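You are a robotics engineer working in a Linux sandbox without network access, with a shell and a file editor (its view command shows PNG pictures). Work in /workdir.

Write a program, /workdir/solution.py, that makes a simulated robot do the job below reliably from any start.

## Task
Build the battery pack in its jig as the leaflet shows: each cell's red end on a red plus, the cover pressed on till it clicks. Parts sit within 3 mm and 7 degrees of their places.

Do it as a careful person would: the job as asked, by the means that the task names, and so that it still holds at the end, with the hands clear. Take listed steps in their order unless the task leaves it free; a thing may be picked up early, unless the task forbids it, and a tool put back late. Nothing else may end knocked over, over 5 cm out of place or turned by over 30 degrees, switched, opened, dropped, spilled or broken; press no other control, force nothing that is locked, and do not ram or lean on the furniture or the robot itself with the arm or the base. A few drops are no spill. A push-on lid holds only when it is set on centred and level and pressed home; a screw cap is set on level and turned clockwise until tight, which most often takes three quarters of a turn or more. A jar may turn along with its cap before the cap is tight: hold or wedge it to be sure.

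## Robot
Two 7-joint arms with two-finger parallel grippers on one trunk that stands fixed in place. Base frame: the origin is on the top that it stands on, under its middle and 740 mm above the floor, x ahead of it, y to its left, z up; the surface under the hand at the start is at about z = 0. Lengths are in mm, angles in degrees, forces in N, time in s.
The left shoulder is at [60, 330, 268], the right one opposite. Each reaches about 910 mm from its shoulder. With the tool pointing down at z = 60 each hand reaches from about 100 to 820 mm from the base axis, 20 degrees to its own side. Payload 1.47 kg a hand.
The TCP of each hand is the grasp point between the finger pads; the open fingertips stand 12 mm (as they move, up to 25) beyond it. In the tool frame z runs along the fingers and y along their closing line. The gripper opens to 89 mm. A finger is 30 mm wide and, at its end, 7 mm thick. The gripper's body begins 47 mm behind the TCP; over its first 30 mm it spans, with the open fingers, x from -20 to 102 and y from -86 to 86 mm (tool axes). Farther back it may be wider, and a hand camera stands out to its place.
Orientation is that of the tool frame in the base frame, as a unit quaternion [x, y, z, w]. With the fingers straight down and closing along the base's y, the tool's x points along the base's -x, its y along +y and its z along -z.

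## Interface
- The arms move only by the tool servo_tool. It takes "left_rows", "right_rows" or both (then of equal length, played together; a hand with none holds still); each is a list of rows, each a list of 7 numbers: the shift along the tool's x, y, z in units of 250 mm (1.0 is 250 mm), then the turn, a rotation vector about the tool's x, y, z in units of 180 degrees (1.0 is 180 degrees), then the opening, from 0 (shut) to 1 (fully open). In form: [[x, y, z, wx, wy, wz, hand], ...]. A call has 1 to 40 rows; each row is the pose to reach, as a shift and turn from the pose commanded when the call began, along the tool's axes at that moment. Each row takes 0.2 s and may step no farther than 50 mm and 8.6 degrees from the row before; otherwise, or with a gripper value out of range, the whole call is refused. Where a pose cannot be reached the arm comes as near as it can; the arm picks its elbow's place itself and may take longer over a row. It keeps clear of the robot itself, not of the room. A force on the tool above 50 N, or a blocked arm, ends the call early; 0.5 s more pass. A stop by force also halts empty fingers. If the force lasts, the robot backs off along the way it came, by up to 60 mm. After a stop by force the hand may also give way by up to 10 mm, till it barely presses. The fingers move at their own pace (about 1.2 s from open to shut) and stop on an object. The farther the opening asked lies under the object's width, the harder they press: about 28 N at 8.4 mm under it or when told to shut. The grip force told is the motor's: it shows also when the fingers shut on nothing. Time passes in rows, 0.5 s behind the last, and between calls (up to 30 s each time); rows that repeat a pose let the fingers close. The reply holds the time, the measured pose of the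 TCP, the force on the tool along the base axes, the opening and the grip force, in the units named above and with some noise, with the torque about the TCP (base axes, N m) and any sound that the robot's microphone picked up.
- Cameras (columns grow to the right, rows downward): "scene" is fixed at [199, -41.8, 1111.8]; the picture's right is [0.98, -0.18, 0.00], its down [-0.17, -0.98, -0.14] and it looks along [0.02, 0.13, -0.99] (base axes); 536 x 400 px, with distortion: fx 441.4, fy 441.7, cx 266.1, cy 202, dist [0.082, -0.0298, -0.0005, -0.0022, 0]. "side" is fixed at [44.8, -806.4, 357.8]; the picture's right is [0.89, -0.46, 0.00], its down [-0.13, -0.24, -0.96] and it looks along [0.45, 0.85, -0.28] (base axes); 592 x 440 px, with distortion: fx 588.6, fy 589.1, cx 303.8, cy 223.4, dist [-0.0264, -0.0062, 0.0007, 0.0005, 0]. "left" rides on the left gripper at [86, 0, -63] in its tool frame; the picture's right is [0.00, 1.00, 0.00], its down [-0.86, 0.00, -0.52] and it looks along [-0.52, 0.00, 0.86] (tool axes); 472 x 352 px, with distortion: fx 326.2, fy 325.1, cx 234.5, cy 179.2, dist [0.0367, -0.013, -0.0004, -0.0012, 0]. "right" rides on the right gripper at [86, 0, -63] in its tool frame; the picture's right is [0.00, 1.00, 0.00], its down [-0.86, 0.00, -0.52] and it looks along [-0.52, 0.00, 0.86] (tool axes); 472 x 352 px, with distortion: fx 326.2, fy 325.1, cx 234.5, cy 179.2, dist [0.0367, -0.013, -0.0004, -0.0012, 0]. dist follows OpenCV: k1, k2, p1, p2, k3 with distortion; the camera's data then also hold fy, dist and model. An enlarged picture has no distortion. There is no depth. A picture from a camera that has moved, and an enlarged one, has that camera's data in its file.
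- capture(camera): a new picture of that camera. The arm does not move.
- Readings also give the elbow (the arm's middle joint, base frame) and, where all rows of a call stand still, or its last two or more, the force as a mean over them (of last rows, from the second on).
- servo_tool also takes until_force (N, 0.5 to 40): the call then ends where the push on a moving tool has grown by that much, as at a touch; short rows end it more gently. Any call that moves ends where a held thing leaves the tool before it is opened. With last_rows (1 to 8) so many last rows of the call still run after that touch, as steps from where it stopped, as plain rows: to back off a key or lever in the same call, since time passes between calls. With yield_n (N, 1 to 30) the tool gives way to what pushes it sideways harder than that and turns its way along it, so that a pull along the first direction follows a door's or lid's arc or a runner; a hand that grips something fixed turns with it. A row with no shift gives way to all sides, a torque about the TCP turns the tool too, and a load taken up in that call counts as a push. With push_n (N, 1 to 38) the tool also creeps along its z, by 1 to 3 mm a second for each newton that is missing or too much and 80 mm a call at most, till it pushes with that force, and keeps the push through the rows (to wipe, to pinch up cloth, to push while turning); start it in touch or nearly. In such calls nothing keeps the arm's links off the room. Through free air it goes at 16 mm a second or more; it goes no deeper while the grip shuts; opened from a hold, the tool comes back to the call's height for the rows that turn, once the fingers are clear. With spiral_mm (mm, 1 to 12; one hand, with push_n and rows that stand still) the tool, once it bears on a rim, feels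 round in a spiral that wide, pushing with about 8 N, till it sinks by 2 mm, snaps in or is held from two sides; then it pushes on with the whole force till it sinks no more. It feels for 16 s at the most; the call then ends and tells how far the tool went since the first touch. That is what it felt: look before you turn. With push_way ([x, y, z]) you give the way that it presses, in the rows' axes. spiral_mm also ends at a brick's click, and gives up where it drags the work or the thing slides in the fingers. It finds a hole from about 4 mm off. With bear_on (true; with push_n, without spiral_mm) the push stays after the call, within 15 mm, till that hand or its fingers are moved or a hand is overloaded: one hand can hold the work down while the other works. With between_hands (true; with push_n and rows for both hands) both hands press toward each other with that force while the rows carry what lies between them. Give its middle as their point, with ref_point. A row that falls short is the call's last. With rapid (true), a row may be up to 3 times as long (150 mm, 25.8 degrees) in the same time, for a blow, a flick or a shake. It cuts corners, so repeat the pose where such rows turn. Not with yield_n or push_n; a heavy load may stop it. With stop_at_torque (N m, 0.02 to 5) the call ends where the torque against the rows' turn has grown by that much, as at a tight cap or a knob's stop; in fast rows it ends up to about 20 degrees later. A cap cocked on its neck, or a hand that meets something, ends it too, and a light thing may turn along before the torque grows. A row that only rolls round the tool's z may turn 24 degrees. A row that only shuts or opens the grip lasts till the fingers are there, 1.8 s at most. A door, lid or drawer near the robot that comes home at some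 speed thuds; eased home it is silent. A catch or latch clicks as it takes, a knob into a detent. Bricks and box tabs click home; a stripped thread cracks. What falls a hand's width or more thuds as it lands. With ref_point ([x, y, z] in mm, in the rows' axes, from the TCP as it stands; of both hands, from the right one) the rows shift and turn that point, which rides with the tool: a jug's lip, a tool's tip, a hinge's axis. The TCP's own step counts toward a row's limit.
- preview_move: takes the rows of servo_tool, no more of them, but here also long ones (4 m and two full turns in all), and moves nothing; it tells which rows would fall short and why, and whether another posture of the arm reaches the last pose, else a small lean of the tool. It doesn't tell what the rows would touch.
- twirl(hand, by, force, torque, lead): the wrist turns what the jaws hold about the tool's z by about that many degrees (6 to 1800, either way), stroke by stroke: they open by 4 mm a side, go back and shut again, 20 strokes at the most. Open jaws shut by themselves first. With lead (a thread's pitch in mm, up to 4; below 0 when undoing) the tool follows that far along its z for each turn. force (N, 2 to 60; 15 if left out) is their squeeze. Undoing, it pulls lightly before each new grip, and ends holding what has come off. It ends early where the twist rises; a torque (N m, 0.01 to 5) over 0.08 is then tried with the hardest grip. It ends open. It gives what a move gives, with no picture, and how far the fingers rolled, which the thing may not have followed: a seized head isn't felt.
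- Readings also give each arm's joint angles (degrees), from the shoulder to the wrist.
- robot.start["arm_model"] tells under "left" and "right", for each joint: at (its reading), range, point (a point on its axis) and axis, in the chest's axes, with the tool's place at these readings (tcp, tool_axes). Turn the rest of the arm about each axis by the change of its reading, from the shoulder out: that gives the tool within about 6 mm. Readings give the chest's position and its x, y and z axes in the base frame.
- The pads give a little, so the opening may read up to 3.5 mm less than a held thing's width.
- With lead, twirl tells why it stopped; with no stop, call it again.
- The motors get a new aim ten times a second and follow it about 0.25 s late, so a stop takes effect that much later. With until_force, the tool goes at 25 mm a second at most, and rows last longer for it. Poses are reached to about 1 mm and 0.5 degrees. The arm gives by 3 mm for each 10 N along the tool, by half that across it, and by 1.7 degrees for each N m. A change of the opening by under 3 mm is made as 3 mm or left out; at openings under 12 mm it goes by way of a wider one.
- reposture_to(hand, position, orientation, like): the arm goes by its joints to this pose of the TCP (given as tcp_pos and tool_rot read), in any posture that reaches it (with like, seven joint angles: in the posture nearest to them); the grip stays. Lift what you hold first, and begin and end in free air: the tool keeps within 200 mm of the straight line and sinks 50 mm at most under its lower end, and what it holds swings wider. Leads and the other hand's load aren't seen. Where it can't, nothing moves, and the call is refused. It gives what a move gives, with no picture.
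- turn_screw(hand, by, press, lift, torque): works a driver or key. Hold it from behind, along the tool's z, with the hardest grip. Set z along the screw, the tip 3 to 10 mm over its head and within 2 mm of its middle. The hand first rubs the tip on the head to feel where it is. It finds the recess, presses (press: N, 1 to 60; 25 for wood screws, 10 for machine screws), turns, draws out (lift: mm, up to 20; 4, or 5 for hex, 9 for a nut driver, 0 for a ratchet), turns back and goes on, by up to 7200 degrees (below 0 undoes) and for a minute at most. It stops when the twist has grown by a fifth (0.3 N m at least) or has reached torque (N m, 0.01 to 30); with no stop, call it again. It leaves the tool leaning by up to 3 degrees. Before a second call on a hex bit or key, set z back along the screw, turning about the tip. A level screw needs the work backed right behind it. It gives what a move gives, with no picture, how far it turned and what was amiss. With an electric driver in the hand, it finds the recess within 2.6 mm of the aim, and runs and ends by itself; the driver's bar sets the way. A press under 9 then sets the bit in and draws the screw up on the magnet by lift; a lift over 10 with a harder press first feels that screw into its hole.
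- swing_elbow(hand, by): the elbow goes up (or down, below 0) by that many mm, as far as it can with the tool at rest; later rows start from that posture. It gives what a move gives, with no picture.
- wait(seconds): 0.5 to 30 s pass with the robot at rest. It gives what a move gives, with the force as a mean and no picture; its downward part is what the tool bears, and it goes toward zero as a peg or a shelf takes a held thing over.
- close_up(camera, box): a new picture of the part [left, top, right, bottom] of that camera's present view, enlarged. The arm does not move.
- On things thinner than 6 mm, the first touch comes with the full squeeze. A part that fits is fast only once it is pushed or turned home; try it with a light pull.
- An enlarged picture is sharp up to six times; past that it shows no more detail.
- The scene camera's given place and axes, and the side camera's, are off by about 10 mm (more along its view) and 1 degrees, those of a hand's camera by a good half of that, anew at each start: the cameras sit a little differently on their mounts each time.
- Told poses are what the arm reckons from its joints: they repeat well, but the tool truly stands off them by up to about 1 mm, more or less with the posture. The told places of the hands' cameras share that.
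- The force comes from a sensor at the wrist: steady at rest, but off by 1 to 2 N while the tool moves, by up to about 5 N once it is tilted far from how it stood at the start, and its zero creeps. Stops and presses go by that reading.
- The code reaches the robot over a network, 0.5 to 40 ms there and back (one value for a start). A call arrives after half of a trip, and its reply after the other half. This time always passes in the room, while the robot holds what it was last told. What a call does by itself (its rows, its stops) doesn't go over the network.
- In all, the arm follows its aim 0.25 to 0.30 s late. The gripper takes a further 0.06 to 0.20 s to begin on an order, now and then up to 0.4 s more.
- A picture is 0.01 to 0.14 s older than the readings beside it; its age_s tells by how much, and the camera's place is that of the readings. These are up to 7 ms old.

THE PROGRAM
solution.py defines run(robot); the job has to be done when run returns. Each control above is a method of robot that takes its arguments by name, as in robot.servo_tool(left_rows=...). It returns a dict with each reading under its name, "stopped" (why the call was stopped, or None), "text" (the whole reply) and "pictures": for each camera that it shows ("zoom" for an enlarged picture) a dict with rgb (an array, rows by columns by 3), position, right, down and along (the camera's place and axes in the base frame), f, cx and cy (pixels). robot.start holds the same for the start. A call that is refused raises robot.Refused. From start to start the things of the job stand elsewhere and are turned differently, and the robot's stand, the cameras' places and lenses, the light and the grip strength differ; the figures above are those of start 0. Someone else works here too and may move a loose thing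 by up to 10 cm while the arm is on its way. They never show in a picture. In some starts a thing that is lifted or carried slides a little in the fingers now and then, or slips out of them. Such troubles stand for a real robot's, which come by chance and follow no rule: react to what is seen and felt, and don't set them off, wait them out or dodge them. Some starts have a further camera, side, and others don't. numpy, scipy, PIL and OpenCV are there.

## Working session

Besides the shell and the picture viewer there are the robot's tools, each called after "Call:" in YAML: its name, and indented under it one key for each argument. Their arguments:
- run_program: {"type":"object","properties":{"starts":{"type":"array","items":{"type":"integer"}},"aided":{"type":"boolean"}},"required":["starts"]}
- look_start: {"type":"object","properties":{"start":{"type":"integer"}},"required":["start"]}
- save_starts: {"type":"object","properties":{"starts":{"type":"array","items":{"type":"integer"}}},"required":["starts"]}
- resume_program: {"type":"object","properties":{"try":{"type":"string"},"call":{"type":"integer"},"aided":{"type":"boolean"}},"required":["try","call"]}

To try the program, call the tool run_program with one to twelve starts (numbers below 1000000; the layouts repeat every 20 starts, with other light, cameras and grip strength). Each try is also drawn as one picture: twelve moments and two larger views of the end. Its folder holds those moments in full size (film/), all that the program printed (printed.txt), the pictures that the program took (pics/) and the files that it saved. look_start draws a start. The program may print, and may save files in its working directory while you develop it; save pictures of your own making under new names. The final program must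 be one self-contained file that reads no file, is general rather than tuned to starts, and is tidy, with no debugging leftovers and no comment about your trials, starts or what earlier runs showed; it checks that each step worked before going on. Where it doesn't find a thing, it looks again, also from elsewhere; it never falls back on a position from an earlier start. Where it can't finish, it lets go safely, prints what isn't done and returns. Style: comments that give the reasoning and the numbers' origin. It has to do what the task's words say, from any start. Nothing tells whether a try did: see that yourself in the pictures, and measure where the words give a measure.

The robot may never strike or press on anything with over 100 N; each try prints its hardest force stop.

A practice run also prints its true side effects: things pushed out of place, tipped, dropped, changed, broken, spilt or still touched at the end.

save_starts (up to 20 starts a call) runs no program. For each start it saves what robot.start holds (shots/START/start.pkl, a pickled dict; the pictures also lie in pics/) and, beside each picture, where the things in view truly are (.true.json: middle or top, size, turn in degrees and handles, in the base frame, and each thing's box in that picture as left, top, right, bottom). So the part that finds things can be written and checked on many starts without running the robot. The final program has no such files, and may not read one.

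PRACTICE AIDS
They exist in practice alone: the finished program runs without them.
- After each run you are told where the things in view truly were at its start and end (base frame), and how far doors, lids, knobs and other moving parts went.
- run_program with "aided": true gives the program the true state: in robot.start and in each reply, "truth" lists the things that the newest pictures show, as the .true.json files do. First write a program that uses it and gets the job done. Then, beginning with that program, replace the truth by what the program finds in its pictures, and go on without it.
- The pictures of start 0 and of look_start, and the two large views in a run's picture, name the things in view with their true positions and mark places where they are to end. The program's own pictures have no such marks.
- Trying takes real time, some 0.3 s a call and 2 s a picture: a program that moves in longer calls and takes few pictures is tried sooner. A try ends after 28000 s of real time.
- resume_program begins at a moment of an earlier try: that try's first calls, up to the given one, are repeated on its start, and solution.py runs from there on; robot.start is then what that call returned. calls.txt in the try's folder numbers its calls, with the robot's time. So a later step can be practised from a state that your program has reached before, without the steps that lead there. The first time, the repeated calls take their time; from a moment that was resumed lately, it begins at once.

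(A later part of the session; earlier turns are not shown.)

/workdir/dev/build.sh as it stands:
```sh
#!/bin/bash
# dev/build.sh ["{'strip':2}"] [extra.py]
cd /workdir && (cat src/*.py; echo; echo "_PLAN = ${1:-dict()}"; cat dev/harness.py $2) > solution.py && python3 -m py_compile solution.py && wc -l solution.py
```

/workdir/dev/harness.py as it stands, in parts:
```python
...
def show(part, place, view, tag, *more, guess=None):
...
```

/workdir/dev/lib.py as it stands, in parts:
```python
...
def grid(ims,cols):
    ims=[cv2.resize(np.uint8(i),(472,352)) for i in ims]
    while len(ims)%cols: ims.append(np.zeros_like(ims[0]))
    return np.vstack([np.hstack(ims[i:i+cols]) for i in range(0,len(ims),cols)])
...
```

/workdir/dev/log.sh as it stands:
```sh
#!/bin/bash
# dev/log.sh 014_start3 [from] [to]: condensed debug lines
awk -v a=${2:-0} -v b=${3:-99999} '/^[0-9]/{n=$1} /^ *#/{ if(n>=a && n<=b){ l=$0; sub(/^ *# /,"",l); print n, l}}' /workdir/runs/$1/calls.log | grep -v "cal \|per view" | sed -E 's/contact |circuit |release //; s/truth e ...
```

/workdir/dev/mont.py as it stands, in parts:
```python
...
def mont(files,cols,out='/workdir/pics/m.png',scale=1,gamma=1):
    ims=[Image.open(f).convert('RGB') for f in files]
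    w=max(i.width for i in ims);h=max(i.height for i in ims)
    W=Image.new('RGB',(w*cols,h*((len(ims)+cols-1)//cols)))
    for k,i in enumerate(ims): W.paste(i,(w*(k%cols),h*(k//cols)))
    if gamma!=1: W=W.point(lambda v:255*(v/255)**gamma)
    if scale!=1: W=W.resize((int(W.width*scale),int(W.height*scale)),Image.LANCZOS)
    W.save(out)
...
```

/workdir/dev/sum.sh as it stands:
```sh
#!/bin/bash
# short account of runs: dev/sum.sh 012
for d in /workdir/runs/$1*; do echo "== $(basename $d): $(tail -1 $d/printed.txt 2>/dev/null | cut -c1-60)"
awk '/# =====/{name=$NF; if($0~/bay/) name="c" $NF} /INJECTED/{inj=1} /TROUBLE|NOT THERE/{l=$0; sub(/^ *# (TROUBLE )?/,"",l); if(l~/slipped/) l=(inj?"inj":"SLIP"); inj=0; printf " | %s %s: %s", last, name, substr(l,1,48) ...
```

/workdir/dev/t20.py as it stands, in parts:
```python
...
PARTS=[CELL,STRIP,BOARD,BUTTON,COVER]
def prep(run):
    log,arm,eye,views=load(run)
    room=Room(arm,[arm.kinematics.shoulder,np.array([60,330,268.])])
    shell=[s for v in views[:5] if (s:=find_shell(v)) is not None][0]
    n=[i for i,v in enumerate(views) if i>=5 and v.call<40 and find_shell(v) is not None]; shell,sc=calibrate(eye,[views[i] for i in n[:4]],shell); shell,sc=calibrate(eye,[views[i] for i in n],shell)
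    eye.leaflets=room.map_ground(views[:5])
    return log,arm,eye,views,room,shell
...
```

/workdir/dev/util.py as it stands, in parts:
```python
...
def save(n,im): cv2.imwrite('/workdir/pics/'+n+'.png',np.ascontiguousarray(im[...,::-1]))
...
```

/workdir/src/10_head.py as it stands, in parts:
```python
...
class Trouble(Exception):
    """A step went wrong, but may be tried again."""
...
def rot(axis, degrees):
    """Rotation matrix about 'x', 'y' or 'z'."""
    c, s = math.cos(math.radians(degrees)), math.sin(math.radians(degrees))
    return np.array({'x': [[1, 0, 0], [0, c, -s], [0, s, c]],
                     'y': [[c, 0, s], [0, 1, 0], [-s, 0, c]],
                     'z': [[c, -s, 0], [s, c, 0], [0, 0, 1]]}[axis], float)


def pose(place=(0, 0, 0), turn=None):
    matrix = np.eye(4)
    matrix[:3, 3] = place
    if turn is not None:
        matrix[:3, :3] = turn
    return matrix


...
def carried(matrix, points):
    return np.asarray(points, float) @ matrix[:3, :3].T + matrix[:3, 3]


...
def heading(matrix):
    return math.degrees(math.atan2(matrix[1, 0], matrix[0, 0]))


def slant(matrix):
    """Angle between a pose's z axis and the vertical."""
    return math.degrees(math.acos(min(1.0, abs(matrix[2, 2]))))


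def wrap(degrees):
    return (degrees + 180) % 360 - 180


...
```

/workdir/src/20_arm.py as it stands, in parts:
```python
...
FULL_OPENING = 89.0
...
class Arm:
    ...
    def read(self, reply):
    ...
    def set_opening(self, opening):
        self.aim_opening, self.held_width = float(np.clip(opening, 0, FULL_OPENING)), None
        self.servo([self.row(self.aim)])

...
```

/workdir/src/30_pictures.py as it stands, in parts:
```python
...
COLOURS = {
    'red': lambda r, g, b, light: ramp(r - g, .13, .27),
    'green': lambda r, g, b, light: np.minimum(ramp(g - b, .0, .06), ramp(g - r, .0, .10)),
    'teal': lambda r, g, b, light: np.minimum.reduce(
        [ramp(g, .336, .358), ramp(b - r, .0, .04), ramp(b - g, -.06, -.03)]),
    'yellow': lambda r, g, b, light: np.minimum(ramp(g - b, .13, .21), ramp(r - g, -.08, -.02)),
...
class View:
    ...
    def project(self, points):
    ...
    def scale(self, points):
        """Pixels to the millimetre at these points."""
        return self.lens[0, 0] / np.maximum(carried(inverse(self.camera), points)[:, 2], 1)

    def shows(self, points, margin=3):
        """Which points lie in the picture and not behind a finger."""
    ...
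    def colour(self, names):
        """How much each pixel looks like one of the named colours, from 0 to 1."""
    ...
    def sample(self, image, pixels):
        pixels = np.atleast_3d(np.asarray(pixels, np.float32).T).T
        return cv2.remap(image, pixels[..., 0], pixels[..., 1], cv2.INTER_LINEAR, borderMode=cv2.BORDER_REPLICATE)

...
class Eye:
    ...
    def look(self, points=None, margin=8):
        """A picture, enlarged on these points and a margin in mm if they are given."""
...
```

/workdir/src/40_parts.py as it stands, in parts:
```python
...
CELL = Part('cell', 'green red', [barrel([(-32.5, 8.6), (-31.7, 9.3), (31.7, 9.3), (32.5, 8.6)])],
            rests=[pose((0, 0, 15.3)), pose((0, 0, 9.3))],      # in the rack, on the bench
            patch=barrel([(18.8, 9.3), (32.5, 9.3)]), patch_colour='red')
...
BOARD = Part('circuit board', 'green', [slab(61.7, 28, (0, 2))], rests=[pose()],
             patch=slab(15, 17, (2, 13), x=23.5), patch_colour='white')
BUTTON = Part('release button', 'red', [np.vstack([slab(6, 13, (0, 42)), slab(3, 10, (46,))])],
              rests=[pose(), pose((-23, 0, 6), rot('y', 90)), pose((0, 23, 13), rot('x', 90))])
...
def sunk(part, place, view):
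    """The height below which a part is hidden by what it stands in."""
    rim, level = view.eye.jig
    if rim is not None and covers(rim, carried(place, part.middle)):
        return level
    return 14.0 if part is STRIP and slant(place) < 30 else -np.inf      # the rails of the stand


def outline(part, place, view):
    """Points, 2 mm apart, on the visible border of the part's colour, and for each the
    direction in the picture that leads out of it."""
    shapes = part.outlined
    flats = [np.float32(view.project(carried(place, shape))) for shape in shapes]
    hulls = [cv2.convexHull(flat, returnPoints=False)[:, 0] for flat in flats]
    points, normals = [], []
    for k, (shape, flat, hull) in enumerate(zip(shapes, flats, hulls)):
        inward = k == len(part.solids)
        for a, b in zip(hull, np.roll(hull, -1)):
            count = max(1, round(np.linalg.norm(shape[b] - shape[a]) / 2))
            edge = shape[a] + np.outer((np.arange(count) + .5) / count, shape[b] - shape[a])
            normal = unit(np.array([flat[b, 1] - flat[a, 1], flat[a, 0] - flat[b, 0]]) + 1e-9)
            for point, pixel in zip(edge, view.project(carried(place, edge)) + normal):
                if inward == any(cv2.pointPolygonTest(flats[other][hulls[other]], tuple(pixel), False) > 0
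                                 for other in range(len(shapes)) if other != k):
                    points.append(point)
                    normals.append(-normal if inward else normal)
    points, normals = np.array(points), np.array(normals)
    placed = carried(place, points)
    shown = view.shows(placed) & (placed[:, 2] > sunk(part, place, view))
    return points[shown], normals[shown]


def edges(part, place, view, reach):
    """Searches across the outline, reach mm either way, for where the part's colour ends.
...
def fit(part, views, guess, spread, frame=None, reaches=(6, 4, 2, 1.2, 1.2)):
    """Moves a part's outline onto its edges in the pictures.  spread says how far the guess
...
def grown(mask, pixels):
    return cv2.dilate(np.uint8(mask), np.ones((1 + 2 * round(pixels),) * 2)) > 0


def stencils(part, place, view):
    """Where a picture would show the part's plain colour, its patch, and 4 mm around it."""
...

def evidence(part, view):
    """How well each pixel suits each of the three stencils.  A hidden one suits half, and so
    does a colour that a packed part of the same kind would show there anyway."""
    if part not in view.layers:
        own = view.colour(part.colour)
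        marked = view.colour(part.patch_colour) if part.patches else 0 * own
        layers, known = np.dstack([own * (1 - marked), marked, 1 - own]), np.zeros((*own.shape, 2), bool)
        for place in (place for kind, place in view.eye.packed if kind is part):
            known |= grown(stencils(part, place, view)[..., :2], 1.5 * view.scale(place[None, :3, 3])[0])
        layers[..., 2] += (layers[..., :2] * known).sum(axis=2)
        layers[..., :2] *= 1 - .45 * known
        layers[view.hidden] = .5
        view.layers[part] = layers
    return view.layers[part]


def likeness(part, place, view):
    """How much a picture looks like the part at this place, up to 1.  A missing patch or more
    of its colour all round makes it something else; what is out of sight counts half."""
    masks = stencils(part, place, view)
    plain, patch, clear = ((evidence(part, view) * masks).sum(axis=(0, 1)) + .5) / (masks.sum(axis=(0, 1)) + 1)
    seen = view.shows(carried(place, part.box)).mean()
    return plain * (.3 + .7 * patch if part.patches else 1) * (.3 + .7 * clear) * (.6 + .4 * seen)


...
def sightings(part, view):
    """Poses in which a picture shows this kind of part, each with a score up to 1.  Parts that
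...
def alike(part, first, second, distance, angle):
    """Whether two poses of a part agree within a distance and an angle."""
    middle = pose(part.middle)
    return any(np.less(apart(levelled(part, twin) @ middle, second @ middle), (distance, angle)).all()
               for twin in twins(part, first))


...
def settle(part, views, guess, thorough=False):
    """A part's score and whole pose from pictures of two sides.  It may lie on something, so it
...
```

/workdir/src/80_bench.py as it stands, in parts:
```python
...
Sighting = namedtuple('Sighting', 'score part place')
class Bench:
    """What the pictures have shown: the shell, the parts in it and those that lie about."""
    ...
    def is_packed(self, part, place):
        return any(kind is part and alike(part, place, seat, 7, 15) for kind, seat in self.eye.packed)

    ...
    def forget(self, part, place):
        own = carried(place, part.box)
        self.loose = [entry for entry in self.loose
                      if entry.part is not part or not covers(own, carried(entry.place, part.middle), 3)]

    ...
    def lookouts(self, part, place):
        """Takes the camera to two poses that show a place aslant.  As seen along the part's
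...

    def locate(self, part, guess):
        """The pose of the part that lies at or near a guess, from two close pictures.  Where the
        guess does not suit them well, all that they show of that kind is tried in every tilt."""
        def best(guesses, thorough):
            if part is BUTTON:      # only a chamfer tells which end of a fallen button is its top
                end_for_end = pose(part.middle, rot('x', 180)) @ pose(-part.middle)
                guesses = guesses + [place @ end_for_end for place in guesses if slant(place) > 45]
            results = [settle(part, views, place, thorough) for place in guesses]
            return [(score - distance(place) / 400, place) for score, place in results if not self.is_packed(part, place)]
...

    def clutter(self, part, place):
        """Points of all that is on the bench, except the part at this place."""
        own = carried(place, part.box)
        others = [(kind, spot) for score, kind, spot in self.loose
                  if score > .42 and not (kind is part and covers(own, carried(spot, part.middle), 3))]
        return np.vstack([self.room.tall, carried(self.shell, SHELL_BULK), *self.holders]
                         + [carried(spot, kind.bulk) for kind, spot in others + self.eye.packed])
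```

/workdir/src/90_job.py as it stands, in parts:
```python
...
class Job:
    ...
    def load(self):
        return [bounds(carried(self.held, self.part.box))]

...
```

```bash
cd /workdir && python3 - <<'EOF'
p='src/40_parts.py'; s=open(p).read()
s=s.replace('''    shown = view.shows(placed) & (placed[:, 2] > sunk(part, place, view))
    return points[shown], normals[shown]
''','''    shown = view.shows(placed) & (placed[:, 2] > sunk(part, place, view))
    behind = np.float32(packed_kin(part, view, 0).any(axis=2))      # no border shows against its own colour
    shown &= view.sample(behind, view.project(placed) + 2 * normals)[0] < .5
    return points[shown], normals[shown]
''')
a=s.index('def evidence('); b=s.index('def likeness(')
s=s[:a]+'''def packed_kin(part, view, margin):
    """Where the packed parts of this kind show their plain colour and their patch, and margin mm around."""
    if (part, margin) not in view.layers:
        known = np.zeros((*view.size[::-1], 2), bool)
        for place in (place for kind, place in view.eye.packed if kind is part):
            known |= grown(stencils(part, place, view)[..., :2], margin * view.scale(place[None, :3, 3])[0])
        view.layers[part, margin] = known
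    return view.layers[part, margin]


def evidence(part, view):
    """How well each pixel suits each of the three stencils.  A hidden one suits half, and so
    does a colour that a packed part of the same kind would show there anyway."""
    if part not in view.layers:
        own, known = view.colour(part.colour), packed_kin(part, view, 1.5)
        marked = view.colour(part.patch_colour) if part.patches else 0 * own
        layers = np.dstack([own * (1 - marked), marked, 1 - own])
        layers[..., 2] += (layers[..., :2] * known).sum(axis=2)
        layers[..., :2] *= 1 - .45 * known
        layers[view.hidden] = .5
        view.layers[part] = layers
    return view.layers[part]


'''+s[b:]
open(p,'w').write(s)
p='src/80_bench.py'; s=open(p).read()
a=s.index('    def locate(self'); b=s.index('    def clutter(')
s=s[:a]+'''    def recognise(self, part, views, guess):
        """The score and pose of the loose part that close pictures show at or near a guess.  Where
        the guess does not suit them well, all that they show of that kind is tried in every tilt."""
        def tried(guesses, thorough):
            if part is BUTTON:      # only a chamfer tells which end of a fallen button is its top
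                end_for_end = pose(part.middle, rot('x', 180)) @ pose(-part.middle)
                guesses = guesses + [place @ end_for_end for place in guesses if slant(place) > 45]
            results = [settle(part, views, place, thorough) for place in guesses]
            return [(score - distance(place) / 400, place) for score, place in results if not self.is_packed(part, place)]

        def distance(place):
            return np.linalg.norm(carried(place, part.middle) - carried(guess, part.middle))

        seen = [place for score, place in sightings(part, views[0]) if score > .25]
        near = [place for place in seen if distance(place) < 16 and not alike(part, place, guess, 2, 4)]
        results = tried([guess] + near, False)
        if max((score for score, _ in results), default=0) < .65:
            seen += [place for view in views[1:] for score, place in sightings(part, view) if score > .25]
            results += tried([guess] + sorted(seen, key=distance)[:6], True)
        return max(results, key=lambda entry: entry[0], default=(0, guess))

    def locate(self, part, guess):
        """The pose of the part that lies at or near a guess, from two close pictures."""
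        self.arm.set_opening(FULL_OPENING)
        views = [self.eye.look(carried(guess, part.box), 30) for _ in self.lookouts(part, guess)]
        if not views:
            raise Trouble(f'the camera cannot get near the {part.name}')
        score, place = self.recognise(part, views, guess)
        for view in views:
            show(part, place, view, 'locate', score, guess=guess)
        if score < .33:
            raise Trouble(f'the {part.name} is not where it was expected')
        self.forget(part, place)
        self.loose.insert(0, Sighting(score, part, place))
        return place

'''+s[b:]
open(p,'w').write(s)
EOF
cat > dev/t27.py <<'EOF'
# replays locate calls: t27.py run[,run] [max score] [calls]
__name__='x'; exec(open('/workdir/dev/t20.py').read())
P={p.name:p for p in PARTS}
def locates(run):
    log,arm,eye,views,room,shell=prep(run); fits=pickle.load(open(f'/workdir/runs/{run}/fits.pkl','rb'))
    bench=Bench(arm,eye,room); bench.shell=shell
    for n,g in itertools.groupby((f for f in fits if f[1]=='locate'),key=lambda f:f[0]):
        g=list(g); _,_,name,place,_,guess,eye.mount,eye.jig,packed,eye.gains=g[0]; eye.packed=[(P[a],b) for a,b in packed]
        vs=[v for v in views if v.call<=n][-len(g):]
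        for v in vs: v.layers={}
        tr=vs[-1].truth or []
        yield n,bench,P[name],vs,guess,place,[t for t in tr if name.split()[-1] in t['name']]
def err(part,place,ts):
    if not ts: return ''
    c=carried(place,part.middle); t=min(ts,key=lambda t:np.linalg.norm(c-t['centre']))
    return f"E {(c-t['centre']).round(1)} yaw {wrap(heading(place)-t['yaw']):.0f} slant {slant(place):.0f}/{t['tilt']}"
if len(sys.argv)>1 and 't27' in sys.argv[0]:
  for run in sys.argv[1].split(','):
    for n,bench,part,vs,guess,old,ts in locates(run):
        if len(sys.argv)>3 and str(n) not in sys.argv[3].split(','): continue
        t0=time.time(); sc,pl=bench.recognise(part,vs,guess)
        if sc<float(sys.argv[2]): print(run,n,part.name.split()[-1],'%.2f'%sc,carried(pl,part.middle).round(),err(part,pl,ts),'%.0fs'%(time.time()-t0))
EOF
(python3 dev/t27.py 015_start5,015_start0,015_start16 .62 > /tmp/a.txt &  python3 dev/t27.py 015_start1,015_start3,015_start19 .62 > /tmp/b.txt; wait; cat /tmp/a.txt /tmp/b.txt)
```

```text
015_start5 313 cell 0.39 [255.  26.  33.] E [ 0.1  0.8 -0.6] yaw -1 slant 3/90 8s
015_start5 339 cell 0.40 [255.  26.  33.] E [-0.4  0.5 -0.9] yaw -1 slant 2/90 9s
015_start5 368 cell 0.40 [255.  26.  34.] E [-0.2  0.6 -0.2] yaw 0 slant 2/90 7s
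015_start5 397 cell 0.41 [255.  26.  34.] E [-0.2  0.6 -0.3] yaw -0 slant 2/90 7s
015_start5 426 cell 0.40 [255.  26.  33.] E [ 0.1  0.6 -0.7] yaw -0 slant 3/90 9s
015_start5 452 cell 0.41 [255.  25.  33.] E [-0.1  0.5 -0.9] yaw -1 slant 2/90 10s
015_start5 481 cell 0.41 [255.  25.  33.] E [-0.1  0.4 -0.9] yaw -0 slant 2/90 9s
015_start5 510 cell 0.40 [255.  25.  34.] E [0.2 0.4 0. ] yaw -0 slant 2/90 8s
015_start5 539 cell 0.39 [255.  26.  33.] E [-0.2  0.7 -0.6] yaw -0 slant 2/90 8s
015_start5 565 cell 0.40 [255.  26.  33.] E [-0.1  0.6 -0.6] yaw -0 slant 2/90 9s
015_start5 594 cell 0.41 [255.  26.  33.] E [-0.5  0.7 -0.6] yaw -1 slant 3/90 9s
015_start5 623 cell 0.40 [255.  25.  33.] E [-0.2  0.5 -0.5] yaw -1 slant 2/90 9s
015_start0 156 cell 0.06 [275.  56.  42.] E [15.3 -9.7 23.1] yaw -44 slant 52/90 5s
015_start0 373 board 0.57 [ 373. -216.    6.] E [ 0.9 -0.2 -0.5] yaw 0 slant 0/0 4s
015_start0 408 board 0.55 [261.  65.  36.] E [ 1.3  1.1 -1.3] yaw 0 slant 0/0 8s
015_start0 582 cover 0.61 [259.  75.  36.] E [ 0.9  0.6 -2.9] yaw 1 slant 0/0 8s
015_start16 279 cell 0.60 [208. 149.  14.] E [ 0.2  0.3 -0.5] yaw -7 slant 8/98 3s
015_start16 516 board 0.59 [ 345. -204.    6.] E [ 0.5 -0.4 -0.5] yaw 0 slant 0/0 4s
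015_start16 561 board 0.53 [ 300. -135.    6.] E [-0.8  0.3 -0.5] yaw -0 slant 0/0 4s
015_start16 596 board 0.53 [210.  16.  36.] E [ 0.2  0.5 -1. ] yaw -0 slant 0/0 7s
015_start16 695 cover 0.59 [ 211. -194.   21.] E [-0.1  0.2 -0. ] yaw 0 slant 0/0 5s
015_start16 731 cover 0.59 [208.  24.  36.] E [-0.6  0.4 -2.5] yaw -0 slant 0/0 9s
015_start1 183 cell 0.03 [269. -87.  32.] E [ 8.7 -2.  12.7] yaw 26 slant 15/90 5s
015_start1 424 board 0.07 [244. -39.  29.] E [-254.   356.6   21.8] yaw -174 slant 37/0 3s
015_start1 435 board 0.58 [ 499. -397.    6.] E [ 0.5 -0.6 -0.5] yaw 0 slant 0/0 3s
015_start1 477 board 0.47 [259. -85.  37.] E [ 0.3  0.  -0.4] yaw -0 slant 0/0 6s
015_start1 526 cover 0.57 [ 206. -315.   21.] E [ 0.3 -0.4 -0. ] yaw -1 slant 0/0 4s
015_start1 583 cover 0.45 [ 208. -318.   21.] E [ 0.6  0.8 -0. ] yaw -0 slant 0/0 4s
015_start1 619 cover 0.58 [ 361. -409.   21.] E [-0.4  1.  -0.1] yaw 0 slant 0/0 4s
015_start1 656 cover 0.58 [259. -76.  36.] E [ 0.5  0.  -2.8] yaw -0 slant 1/0 7s
015_start3 187 cell 0.08 [307. -85.   9.] E [-2.1  0.3 -9.7] yaw 1 slant 0/90 5s
015_start3 535 board 0.50 [309. -84.  36.] E [-0.7  0.6 -1.1] yaw 1 slant 0/0 7s
015_start3 710 cover 0.58 [ 232. -395.   21.] E [ 0.3 -0.  -0. ] yaw 0 slant 0/0 3s
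015_start3 747 cover 0.57 [307. -76.  36.] E [-0.8  0.4 -3.2] yaw 1 slant 1/0 7s
015_start19 491 board 0.57 [ 373. -290.    6.] E [-0.2 -0.2 -0.5] yaw 0 slant 0/0 4s
015_start19 527 board 0.42 [260.  65.  36.] E [ 1.  -0.1 -0.7] yaw -0 slant 0/0 6s
015_start19 576 cover 0.51 [ 139. -157.   19.] E [-0.2 -0.5 -2.1] yaw -1 slant 0/0 5s
015_start19 620 cover 0.40 [ 139. -156.   21.] E [ 0.3 -0.3 -0. ] yaw -1 slant 0/0 3s
015_start19 658 cover 0.46 [258.  74.  36.] E [-0.6  0.4 -2.6] yaw -0 slant 1/0 8s
```

```bash
cd /workdir && sed -i 's/        if score < .33:/        if score < .25:/' src/80_bench.py && cat > dev/t28.py <<'EOF'
# colour classes of locate views: t28.py run:call ...
exec(open('/workdir/dev/t27.py').read())
ims=[]
for a in sys.argv[1:]:
    run,call=a.split(':')
    for n,bench,part,vs,guess,old,ts in locates(run):
        if n==int(call):
            for v in vs:
                ims+=[v.rgb,evidence(part,v)*255]
                m=stencils(part,old,v); print(a,((evidence(part,v)*m).sum(axis=(0,1))/(m.sum(axis=(0,1))+1)).round(2),fit(part,[v],old,(.1,)*6,reaches=(2.5,))[1].round(2))
save(grid(ims,4),'m')
EOF
grep -n "def save" -A4 dev/util.py; python3 dev/t28.py 015_start19:620 015_start1:583 015_start19:527
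```

```text
23:def save(n,im): cv2.imwrite('/workdir/pics/'+n+'.png',np.ascontiguousarray(im[...,::-1]))
24-def start(k): return pickle.load(open(f'/workdir/shots/{k}/start.pkl','rb'))
25-def truth(k):
26-    seen={}
27-    for f in glob.glob(f'/workdir/shots/{k}/pics/*.true.json'):
015_start19:620 [0.56 0.64 0.97] 0.76
015_start19:620 [0.7  0.67 0.98] 0.95
015_start1:583 [0.64 0.8  0.99] 0.59
015_start1:583 [0.65 0.66 0.99] 0.93
015_start19:527 [0.86 0.7  0.8 ] 0.82
015_start19:527 [0.9  0.22 0.8 ] 0.82Traceback (most recent call last):
  File "/workdir/dev/t28.py", line 11, in <module>
    save(grid(ims,4),'m')
    ~~~~^^^^^^^^^^^^^^^^^
  File "/workdir/dev/util.py", line 23, in save
    def save(n,im): cv2.imwrite('/workdir/pics/'+n+'.png',np.ascontiguousarray(im[...,::-1]))
                                ~~~~~~~~~~~~~~~~^~
numpy._core._exceptions._UFuncNoLoopError: ufunc 'add' did not contain a loop with signature matching types (dtype('<U14'), dtype('uint8')) -> None
```

```bash
cd /workdir && sed -i "s/^save(.*/save('m',cv2.resize(grid(ims,4),None,fx=.7,fy=.7,interpolation=cv2.INTER_AREA))/" dev/t28.py && python3 dev/t28.py 015_start19:620 015_start1:583 015_start19:527 >/dev/null
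```

```text
(no output)
```

View /workdir/pics/m.png

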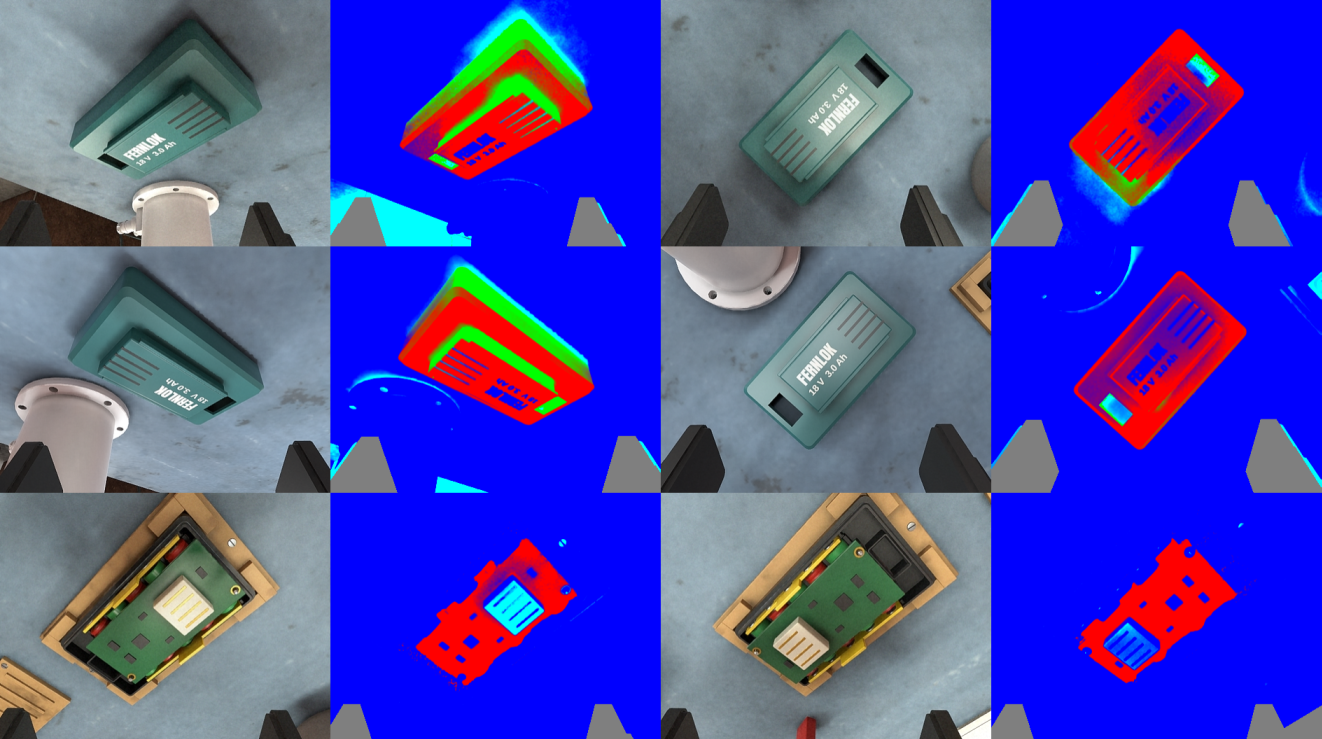

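```bash
cd /workdir && cat > dev/t29.py <<'EOF'
exec(open('/workdir/dev/t27.py').read())
for run in sys.argv[1:]:
    for n,bench,part,vs,guess,old,ts in locates(run):
        if part is BOARD and ts and np.linalg.norm(carried(old,part.middle)-ts[0]['centre'])<4:
            for v in vs:
                rgb=np.float32(v.rgb)*v.eye.gains; tot=rgb.sum(axis=2)+15; sh=(rgb+5)/tot[...,None]; b=COLOURS['bench'](*sh.transpose(2,0,1),1)>.5
                m=stencils(part,old,v)[...,1]; lv=np.median(tot[b]) if b.mean()>.05 else 300
                print(run[4:],n,'conn',np.median(sh[m],axis=0).round(3).tolist(),'light',(np.percentile(tot[m],[20,50])/lv).round(2),'bench %.2f'%b.mean(),np.median(sh[b],axis=0).round(3).tolist(), 'white %.2f'%v.colour('white')[m].mean())
EOF
python3 dev/t29.py 015_start19 015_start1 015_start0 015_start3 | sed -E 's/(\.[0-9]{3})[0-9]+/\1/g'
```

```text
start19 491 conn [0.340, 0.335, 0.323] light [1.2  1.62] bench 0.85 [0.287, 0.330, 0.381] white 0.66
start19 491 conn [0.338, 0.335, 0.324] light [1.   1.62] bench 0.85 [0.286, 0.330, 0.384] white 0.67
start19 527 conn [0.337, 0.335, 0.324] light [1.13 1.46] bench 0.60 [0.286, 0.330, 0.384] white 0.70
start19 527 conn [0.352, 0.331, 0.316] light [0.68 1.19] bench 0.63 [0.284, 0.330, 0.384] white 0.22
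start1 435 conn [0.335, 0.333, 0.328] light [1.35 1.67] bench 0.84 [0.284, 0.328, 0.386] white 0.81
start1 435 conn [0.344, 0.333, 0.321] light [1.03 1.44] bench 0.84 [0.282, 0.328, 0.388] white 0.67
start1 477 conn [0.337, 0.333, 0.326] light [1.19 1.57] bench 0.60 [0.282, 0.328, 0.388] white 0.71
start1 477 conn [0.351, 0.331, 0.317] light [0.75 1.34] bench 0.60 [0.282, 0.330, 0.388] white 0.50
start0 373 conn [0.356, 0.331, 0.312] light [1.21 1.52] bench 0.83 [0.291, 0.328, 0.379] white 0.61
start0 373 conn [0.351, 0.333, 0.316] light [1.39 1.64] bench 0.82 [0.289, 0.330, 0.379] white 0.71
start0 408 conn [0.349, 0.333, 0.317] light [1.24 1.56] bench 0.60 [0.291, 0.330, 0.379] white 0.69
start0 408 conn [0.354, 0.331, 0.314] light [0.95 1.56] bench 0.60 [0.289, 0.330, 0.379] white 0.68
start3 500 conn [0.349, 0.335, 0.316] light [0.97 1.58] bench 0.68 [0.287, 0.330, 0.382] white 0.68
start3 500 conn [0.345, 0.335, 0.319] light [1.43 1.72] bench 0.72 [0.287, 0.330, 0.382] white 0.72
start3 535 conn [0.347, 0.333, 0.317] light [1.15 1.46] bench 0.61 [0.287, 0.330, 0.384] white 0.65
start3 535 conn [0.354, 0.331, 0.314] light [0.9  1.39] bench 0.63 [0.286, 0.330, 0.384] white 0.62
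```

```bash
cd /workdir && python3 - <<'EOF'
p='src/40_parts.py'; s=open(p).read()
s=s.replace('''        layers = np.dstack([own * (1 - marked), marked, 1 - own])
''','''        layers = np.dstack([own - marked * (part is CELL), marked, 1 - own])      # a cell's colour includes its red
''')
open(p,'w').write(s)
EOF
python3 dev/t27.py 015_start19,015_start1 .9 576,620,658,526,583,619,656; dev/build.sh "dict(cell=3,strip=3,board=2,button=2,cover=2,p=.45,seed=1)"
```

```text
015_start19 576 cover 0.71 [ 139. -157.   19.] E [-0.2 -0.5 -2.1] yaw -1 slant 0/0 1s
015_start19 620 cover 0.59 [ 139. -156.   19.] E [ 0.  -0.5 -1.6] yaw -1 slant 0/0 5s
015_start19 658 cover 0.62 [258.  74.  36.] E [-0.6  0.4 -2.6] yaw -0 slant 1/0 8s
015_start1 526 cover 0.73 [ 206. -315.   20.] E [ 0.1 -0.3 -1. ] yaw -1 slant 1/0 1s
015_start1 583 cover 0.55 [ 208. -318.   21.] E [ 0.6  0.8 -0. ] yaw -0 slant 0/0 4s
015_start1 619 cover 0.65 [ 361. -409.   21.] E [-0.4  1.  -0.1] yaw 0 slant 0/0 1s
015_start1 656 cover 0.67 [259. -76.  36.] E [ 0.5  0.1 -2.8] yaw -0 slant 1/0 2s
1660 solution.py
```

Call:
run_program:
  starts: [6,8,9,11,12,25]
  aided: true

```text
start 6: the program ran to its end; ended at 1631 s after 893 calls; force stops 0; side effects: none; picture: runs/016_start6/film.png
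truly, at the start (base frame, mm): battery cell middle [292.0, 216.0, 15.0], turned -81.0 degrees; battery cell middle [298.0, 184.0, 15.0], turned -81.0 degrees; battery cell middle [303.0, 151.0, 15.0], turned -81.0 degrees; battery cell middle [308.0, 118.0, 15.0], turned -81.0 degrees; battery cell middle [313.0, 86.0, 15.0], turned -81.0 degrees; contact strip middle [392.0, 130.0, 20.0], turned -81.0 degrees; contact strip middle [432.0, 136.0, 20.0], turned -81.0 degrees; circuit board middle [486.0, -454.0, 7.0], turned 5.0 degrees; release button middle [206.0, -27.0, 23.0], turned -23.0 degrees; battery cover middle [324.0, -285.0, 21.0], turned 114.0 degrees; battery leaflet middle [618.0, -7.0, 133.0], turned -85.0 degrees; battery lower shell middle [308.0, -76.0, 22.0], turned -81.0 degrees
truly, at the end (base frame, mm): battery cell middle [306.0, -63.0, 19.0], turned 99.0 degrees; battery cell middle [316.0, -129.0, 19.0], turned 99.0 degrees; battery cell middle [310.0, -85.0, 19.0], turned -81.0 degrees; battery cell middle [303.0, -41.0, 19.0], turned -81.0 degrees; battery cell middle [313.0, -107.0, 19.0], turned 99.0 degrees; contact strip middle [274.0, -91.0, 26.0], turned 100.0 degrees; contact strip middle [369.0, -35.0, 5.0], turned -86.0 degrees; circuit board middle [486.0, -454.0, 7.0], turned 5.0 degrees; release button middle [206.0, -27.0, 23.0], turned -23.0 degrees; battery cover middle [324.0, -285.0, 21.0], turned 114.0 degrees; battery lower shell middle [308.0, -76.0, 22.0], turned -81.0 degrees; battery leaflet middle [618.0, -7.0, 133.0], turned -85.0 degrees
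Not done: the far contact strip, the circuit board, the release button, the cove

start 8: the program ran to its end; ended at 1747 s after 1057 calls; force stops 0; side effects: none; picture: runs/016_start8/film.png
truly, at the start (base frame, mm): battery cell middle [292.0, 266.0, 15.0], turned -81.0 degrees; battery cell middle [298.0, 234.0, 15.0], turned -81.0 degrees; battery cell middle [303.0, 201.0, 15.0], turned -81.0 degrees; battery cell middle [308.0, 168.0, 15.0], turned -81.0 degrees; battery cell middle [313.0, 136.0, 15.0], turned -81.0 degrees; contact strip middle [392.0, 180.0, 20.0], turned -81.0 degrees; contact strip middle [432.0, 186.0, 20.0], turned -81.0 degrees; circuit board middle [477.0, -381.0, 7.0], turned -92.0 degrees; release button middle [411.0, -180.0, 23.0], turned -107.0 degrees; battery cover middle [290.0, -320.0, 21.0], turned 178.0 degrees; battery leaflet middle [622.0, -7.0, 133.0], turned -83.0 degrees; battery lower shell middle [308.0, -26.0, 22.0], turned -81.0 degrees
truly, at the end (base frame, mm): battery cell middle [314.0, -56.0, 19.0], turned 99.0 degrees; battery cell middle [307.0, -12.0, 19.0], turned 99.0 degrees; battery cell middle [317.0, -79.0, 19.0], turned 99.0 degrees; battery cell middle [310.0, -34.0, 19.0], turned -81.0 degrees; battery cell middle [303.0, 9.0, 19.0], turned -81.0 degrees; contact strip middle [344.0, -29.0, 26.0], turned -81.0 degrees; contact strip middle [274.0, -40.0, 26.0], turned -81.0 degrees; circuit board middle [310.0, -34.0, 37.0], turned -81.0 degrees; release button middle [299.0, 35.0, 33.0], turned -81.0 degrees; battery cover middle [309.0, -26.0, 39.0], turned -81.0 degrees; battery lower shell middle [308.0, -26.0, 22.0], turned -81.0 degrees; battery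 leaflet middle [622.0, -7.0, 133.0], turned -83.0 degrees
The pack is built and its cover has clicked.

start 9: the program ran to its end; ended at 1087 s after 690 calls; force stops 0; side effects: none; picture: runs/016_start9/film.png
truly, at the start (base frame, mm): battery cell middle [292.0, 216.0, 15.0], turned -81.0 degrees; battery cell middle [298.0, 184.0, 15.0], turned -81.0 degrees; battery cell middle [303.0, 151.0, 15.0], turned -81.0 degrees; battery cell middle [308.0, 118.0, 15.0], turned -81.0 degrees; battery cell middle [313.0, 86.0, 15.0], turned -81.0 degrees; contact strip middle [392.0, 130.0, 20.0], turned -81.0 degrees; contact strip middle [432.0, 136.0, 20.0], turned -81.0 degrees; circuit board middle [435.0, -143.0, 7.0], turned 86.0 degrees; release button middle [184.0, -24.0, 23.0], turned 29.0 degrees; battery cover middle [296.0, -314.0, 21.0], turned 159.0 degrees; battery leaflet middle [616.0, -31.0, 133.0], turned -80.0 degrees; battery lower shell middle [308.0, -76.0, 22.0], turned -81.0 degrees
truly, at the end (base frame, mm): battery cell middle [313.0, -107.0, 19.0], turned 99.0 degrees; battery cell middle [306.0, -63.0, 19.0], turned 99.0 degrees; battery cell middle [316.0, -128.0, 19.0], turned -81.0 degrees; battery cell middle [309.0, -84.0, 19.0], turned -81.0 degrees; battery cell middle [303.0, -40.0, 19.0], turned -81.0 degrees; contact strip middle [274.0, -91.0, 26.0], turned 99.0 degrees; contact strip middle [346.0, -79.0, 26.0], turned -81.0 degrees; circuit board middle [310.0, -84.0, 37.0], turned -81.0 degrees; release button middle [299.0, -16.0, 33.0], turned 99.0 degrees; battery cover middle [308.0, -76.0, 39.0], turned -81.0 degrees; battery lower shell middle [308.0, -76.0, 22.0], turned -81.0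 degrees; battery leaflet middle [616.0, -31.0, 133.0], turned -80.0 degrees
The pack is built and its cover has clicked.

start 11: the program ran to its end; ended at 2599 s after 1823 calls; force stops 0; side effects: none; picture: runs/016_start11/film.png
truly, at the start (base frame, mm): battery cell middle [292.0, 266.0, 15.0], turned -81.0 degrees; battery cell middle [298.0, 234.0, 15.0], turned -81.0 degrees; battery cell middle [303.0, 201.0, 15.0], turned -81.0 degrees; battery cell middle [308.0, 168.0, 15.0], turned -81.0 degrees; battery cell middle [312.0, 135.0, 15.0], turned -82.0 degrees; contact strip middle [392.0, 180.0, 20.0], turned -81.0 degrees; contact strip middle [432.0, 186.0, 20.0], turned -81.0 degrees; circuit board middle [490.0, -315.0, 7.0], turned -94.0 degrees; release button middle [197.0, -83.0, 23.0], turned 93.0 degrees; battery cover middle [246.0, -277.0, 21.0], turned -127.0 degrees; battery leaflet middle [616.0, 34.0, 133.0], turned -82.0 degrees; battery lower shell middle [308.0, -26.0, 22.0], turned -81.0 degrees
truly, at the end (base frame, mm): battery cell middle [313.0, -57.0, 19.0], turned 100.0 degrees; battery cell middle [306.0, -13.0, 19.0], turned 99.0 degrees; battery cell middle [317.0, -79.0, 19.0], turned -81.0 degrees; battery cell middle [310.0, -35.0, 19.0], turned 99.0 degrees; battery cell middle [303.0, 9.0, 19.0], turned -81.0 degrees; contact strip middle [345.0, -29.0, 26.0], turned -81.0 degrees; contact strip middle [274.0, -40.0, 26.0], turned -81.0 degrees; circuit board middle [310.0, -35.0, 37.0], turned -81.0 degrees; release button middle [299.0, 34.0, 33.0], turned 99.0 degrees; battery cover middle [309.0, -26.0, 39.0], turned -81.0 degrees; battery lower shell middle [309.0, -26.0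, 22.0], turned -81.0 degrees; battery leaflet middle [616.0, 34.0, 133.0], turned -82.0 degrees
The pack is built and its cover has clicked.

start 12: the program ran to its end; ended at 1012 s after 665 calls; force stops 0; side effects: none; picture: runs/016_start12/film.png
truly, at the start (base frame, mm): battery cell middle [292.0, 216.0, 15.0], turned -81.0 degrees; battery cell middle [298.0, 184.0, 15.0], turned -81.0 degrees; battery cell middle [303.0, 151.0, 15.0], turned -81.0 degrees; battery cell middle [308.0, 118.0, 15.0], turned -81.0 degrees; battery cell middle [313.0, 86.0, 15.0], turned -81.0 degrees; contact strip middle [392.0, 130.0, 20.0], turned -81.0 degrees; contact strip middle [432.0, 136.0, 20.0], turned -81.0 degrees; circuit board middle [587.0, -290.0, 7.0], turned -177.0 degrees; release button middle [194.0, -119.0, 23.0], turned -85.0 degrees; battery cover middle [333.0, -298.0, 21.0], turned 148.0 degrees; battery lower shell middle [308.0, -76.0, 22.0], turned -81.0 degrees; battery leaflet middle [590.0, 56.0, 133.0], turned -89.0 degrees
truly, at the end (base frame, mm): battery cell middle [313.0, -107.0, 19.0], turned 99.0 degrees; battery cell middle [306.0, -62.0, 19.0], turned 99.0 degrees; battery cell middle [317.0, -129.0, 19.0], turned -81.0 degrees; battery cell middle [310.0, -85.0, 19.0], turned -81.0 degrees; battery cell middle [303.0, -41.0, 19.0], turned -81.0 degrees; contact strip middle [344.0, -79.0, 26.0], turned -81.0 degrees; contact strip middle [274.0, -90.0, 26.0], turned -81.0 degrees; circuit board middle [310.0, -84.0, 37.0], turned -81.0 degrees; release button middle [298.0, -16.0, 33.0], turned -81.0 degrees; battery cover middle [308.0, -76.0, 39.0], turned -81.0 degrees; battery lower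 shell middle [308.0, -76.0, 22.0], turned -81.0 degrees; battery leaflet middle [590.0, 56.0, 133.0], turned -89.0 degrees
The pack is built and its cover has clicked.

start 25: the program ran to its end; ended at 1150 s after 725 calls; force stops 0; side effects: none; picture: runs/016_start25/film.png
truly, at the start (base frame, mm): battery cell middle [242.0, 316.0, 15.0], turned -81.0 degrees; battery cell middle [248.0, 284.0, 15.0], turned -81.0 degrees; battery cell middle [253.0, 251.0, 15.0], turned -81.0 degrees; battery cell middle [258.0, 218.0, 15.0], turned -81.0 degrees; battery cell middle [263.0, 186.0, 15.0], turned -81.0 degrees; contact strip middle [342.0, 230.0, 20.0], turned -81.0 degrees; contact strip middle [382.0, 236.0, 20.0], turned -81.0 degrees; circuit board middle [463.0, -228.0, 7.0], turned 178.0 degrees; release button middle [250.0, 135.0, 23.0], turned -31.0 degrees; battery cover middle [164.0, -143.0, 21.0], turned -20.0 degrees; battery leaflet middle [552.0, 141.0, 133.0], turned -79.0 degrees; battery lower shell middle [258.0, 24.0, 22.0], turned -81.0 degrees
truly, at the end (base frame, mm): battery cell middle [266.0, -28.0, 19.0], turned -81.0 degrees; battery cell middle [263.0, -6.0, 19.0], turned 99.0 degrees; battery cell middle [260.0, 15.0, 19.0], turned -81.0 degrees; battery cell middle [256.0, 37.0, 19.0], turned 99.0 degrees; battery cell middle [253.0, 59.0, 19.0], turned -81.0 degrees; contact strip middle [296.0, 22.0, 26.0], turned -81.0 degrees; contact strip middle [224.0, 10.0, 26.0], turned -81.0 degrees; circuit board middle [260.0, 15.0, 37.0], turned -81.0 degrees; release button middle [249.0, 84.0, 33.0], turned -82.0 degrees; battery cover middle [258.0, 25.0, 39.0], turned -81.0 degrees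; battery lower shell middle [258.0, 25.0, 22.0], turned -81.0 degrees; battery leaflet middle [552.0, 141.0, 133.0], turned -79.0 degrees
The pack is built and its cover has clicked.
```

```bash
cd /workdir && dev/sum.sh 016 | sed -E 's/the cell is not where it was expected//g; s/NOT THERE[^|(]*/NT /g' | cut -c1-1500; for r in 6 8 11; do n=$(dev/log.sh 016_start$r | grep "===== the far" | head -1 | cut -d' ' -f1); ls runs/016_start$r/fit*locate.png | awk -v n=$n '{split($0,a,"fit"); if (substr(a[2],1,4)+0<=n) l=$0} END{print l}'; done > /tmp/l.txt; python3 -c "
import sys; sys.path.insert(0,'dev'); from mont import mont
mont(open('/tmp/l.txt').read().split(),3,gamma=.8)"
```

```text
== 016_start11: The pack is built and its cover has clicked.
 | 71 c1: inj | 123 c3: inj | 207 c5: inj | 248 c5: the fingers did not close on the cell | 844 c5: it would not go in | 1440 c5: it would not go in | 1473 c2: NT | 1693 button: the release button lies out of reach
  extra: c5 168
== 016_start12: The pack is built and its cover has clicked.
 | 370 board: inj | 459 board: inj | 527 button: the release button lies out of reach | 578 button: inj
  extra: c5 2
== 016_start25: The pack is built and its cover has clicked.
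 | 65 c1: inj | 151 c3: inj | 196 c3: inj | 232 c5: NT | 318 c4: no loose cell was seen | 532 button: inj (564 g1 w26 30) | 578 button: inj (607 g1 w26 30)
  extra:
== 016_start6: Not done: the far contact strip, the circuit board, the rele
 | 63 c1: inj | 198 c5: inj (227 g1 w65 6) | 242 c5: SLIP | 421 strip: inj (455 g1 w26 60) | 566 strip: inj | 592 strip: the contact strip lies out of reach | 621 strip: the contact strip lies out of reach | 650 strip: the contact strip lies out of reach | 679 strip: the contact strip lies out of reach | 705 strip: the contact strip lies out of reach | 734 strip: the contact strip lies out of reach | 763 strip: the contact strip lies out of reach | 792 strip: the contact strip lies out of reach (821 g2 w32 19) | 830 strip: the fingers did not close on the contact strip | 859 strip: the contact strip lies out of reach | 888 strip: the contact strip lies out of reach
  extra: strip 12 c3 2 c5 2
== 016_start8: The pack is built and its cover has clicked.
 | 65 c1: inj | 110 c1: inj | 143 c3: NT | 185 c5: no loose cell was seen | 230 c5: inj | 449 strip: inj (481 g1 w26 30) | 497 strip: inj (526 g2 w26 0) | 535 strip: the fingers did not close on the contact strip (567 g1 w2.4 2) | 581 strip: inj | 610 strip: NT (620 g2 w26 0) | 629 strip: the fingers did not close on the contact strip | 658 strip: NT (668 g2 w19 15) | 677 strip: the fingers did not close on the contact strip (706 g1 w26 30) | 875 button: NT | 940 cover: inj | 985 cover: inj
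  extra: strip 13
== 016_start9: The pack is built and its cover has clicked.
 | 113 c3: inj | 149 c5: NT | 214 c2: inj | 299 c4: inj | 384 strip: inj (416 g1 w26 15) (430 g1 w26 15) | 495 strip: inj
  extra:
```

View /workdir/pics/m.png

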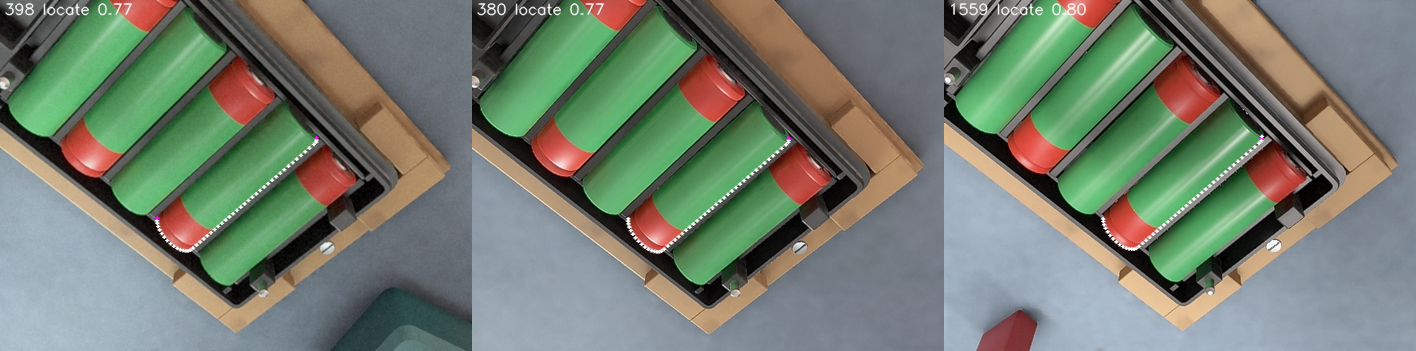

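```bash
cd /workdir && W=140 dev/log.sh 016_start11 207 350 | cut -c1-140 | head -50;  W=140 dev/log.sh 016_start11 1425 1475 | head -20
```

```text
207 TROUBLE it slipped out of the fingers
207 ===== the cell in bay 5
229 loose [cell 0.78 [318, -79, 22] -83 0] [cover 0.70 [245, -277, 21] -127 0] [cell 0.67 [293, 266, 15] -81 0] [board 0.64 [488, -314, 6] -
236 locate cell 0.66 E [-0.3 -0.4 -0.2] yaw -3.1 tilt 82
239 grip 0 65 0 4.33 6.29
242 near cell 0.8 [-0.39 0.22 -0.01 0. 0.1 0.95] E [-0.1 -0. -0.2] yaw -2.2 tilt 82
248 TROUBLE the fingers did not close on the cell
248 ===== the cell in bay 5
270 loose [cell 0.76 [316, -79, 22] -81 0] [cell 0.66 [298, 234, 15] -81 0] [board 0.65 [488, -315, 6] -94 0] [cell 0.64 [293, 266, 15] -81 
277 locate cell 0.73 E [0.2 -0.8 0.2] yaw 0.1 tilt 90
280 grip 0 65 0 0.0 0.00
283 near cell 1.0 [0.08 -0.27 0.01 0. 0. -0.27] E [-0.1 -0.9 0.3] yaw -0.2 tilt 90
290 hand cell 0.97 [-0.49 0.47 -0.07 -0.02 0. -0.03] E [0.4 0.5 0.3] yaw -0.1 tilt 90
298 hand cell 0.37 [0.34 -0.02 -0. 0.02 0. -0.01] E [0.6 0.3 0.3] yaw -0.0 tilt 90
301 lowered (0, 0) [-0.12 0.18 18.03] 6.91 [0. 0.1 0.2]
304 lowered (0, 1) [-0.7 0.98 18.03] 6.91 [-0.2 0.2 0.5]
307 lowered (0, -1) [0.18 -0.47 18.13] 6.91 [-0.2 0.2 0.2]
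310 lowered (1, 0) [2.13 -0.28 18.13] 6.91 [-0.1 0.2 0.8]
313 lowered (-1, 0) [-3.26 0.18 18.03] 6.91 [0.1 0.5 0.4]
316 lowered (1, 1) [2.39 0.69 17.93] 6.91 [-0.2 0.4 0.8]
319 lowered (-1, -1) [-3.06 -0.46 18.03] 6.91 [-0.1 0. 0.1]
322 lowered (1, -1) [2.28 -0.61 17.93] 6.91 [-0.2 0.9 0.7]
325 lowered (-1, 1) [-3.11 1.17 17.93] 6.91 [-0.2 0. 0.2]
328 lowered (2, 0) [4.76 0.31 22.93] 6.91 [0.4 2. 0.8]
331 lowered (-2, 0) [-6.22 0.05 16.83] 6.91 [-0.2 0.1 0.2]
334 lowered (0, 2) [0.23 1.75 17.83] 6.91 [-0.2 0. 0.4]
337 lowered (0, -2) [-0.18 -1.43 18.13] 6.91 [0. 0.1 0.9]
337 ASIDE
337 spots [(-183, [313.0, 135.0, 15.0], -82, 0), (-175, [308.0, 168.0, 15.0], -81, 0), (-175, [313.0, 135.0, 15.0], 98, 0)]
344 hand cell 1.0 [0.01 -0.03 0.01 0.04 -0. -0.02] E [0.4 -0.2 0.4] yaw -0.2 tilt 90
347 lowered (0, 0) [-0.47 -0.06 0.06] 0 [-0.5 -0.4 0.9]
1426 hand cell 1.0 [-0.27 -0.05 0.01 0.05 -0. -0.03] E [0.6 0.1 -0.1] yaw -0.0 tilt 90
1429 lowered (0, 0) [-0.55 0.14 0.31] 0 [0.5 -0.4 0.5]
1440 locate cell 0.84 E [0.1 -0.9 0.3] yaw 0.1 tilt 90
1440 TROUBLE it would not go in
1440 ===== the cell in bay 5
1459 loose [cell 0.78 [317, -80, 22] -81 0] [cell 0.66 [312, 135, 15] -82 0] [board 0.64 [489, -316, 6] -94 0] [cell 0.61 [292, 264, 15] -80
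1466 locate cell 0.63 E [0.3 0.5 -1.3] yaw -0.0 tilt 90
1466 ===== the cell in bay 2
1473 locate cell 0.12 E [-2.2 1.1 3.3] yaw 4.5 tilt 90
1473 NOT THERE the cell is not where it was expected
```

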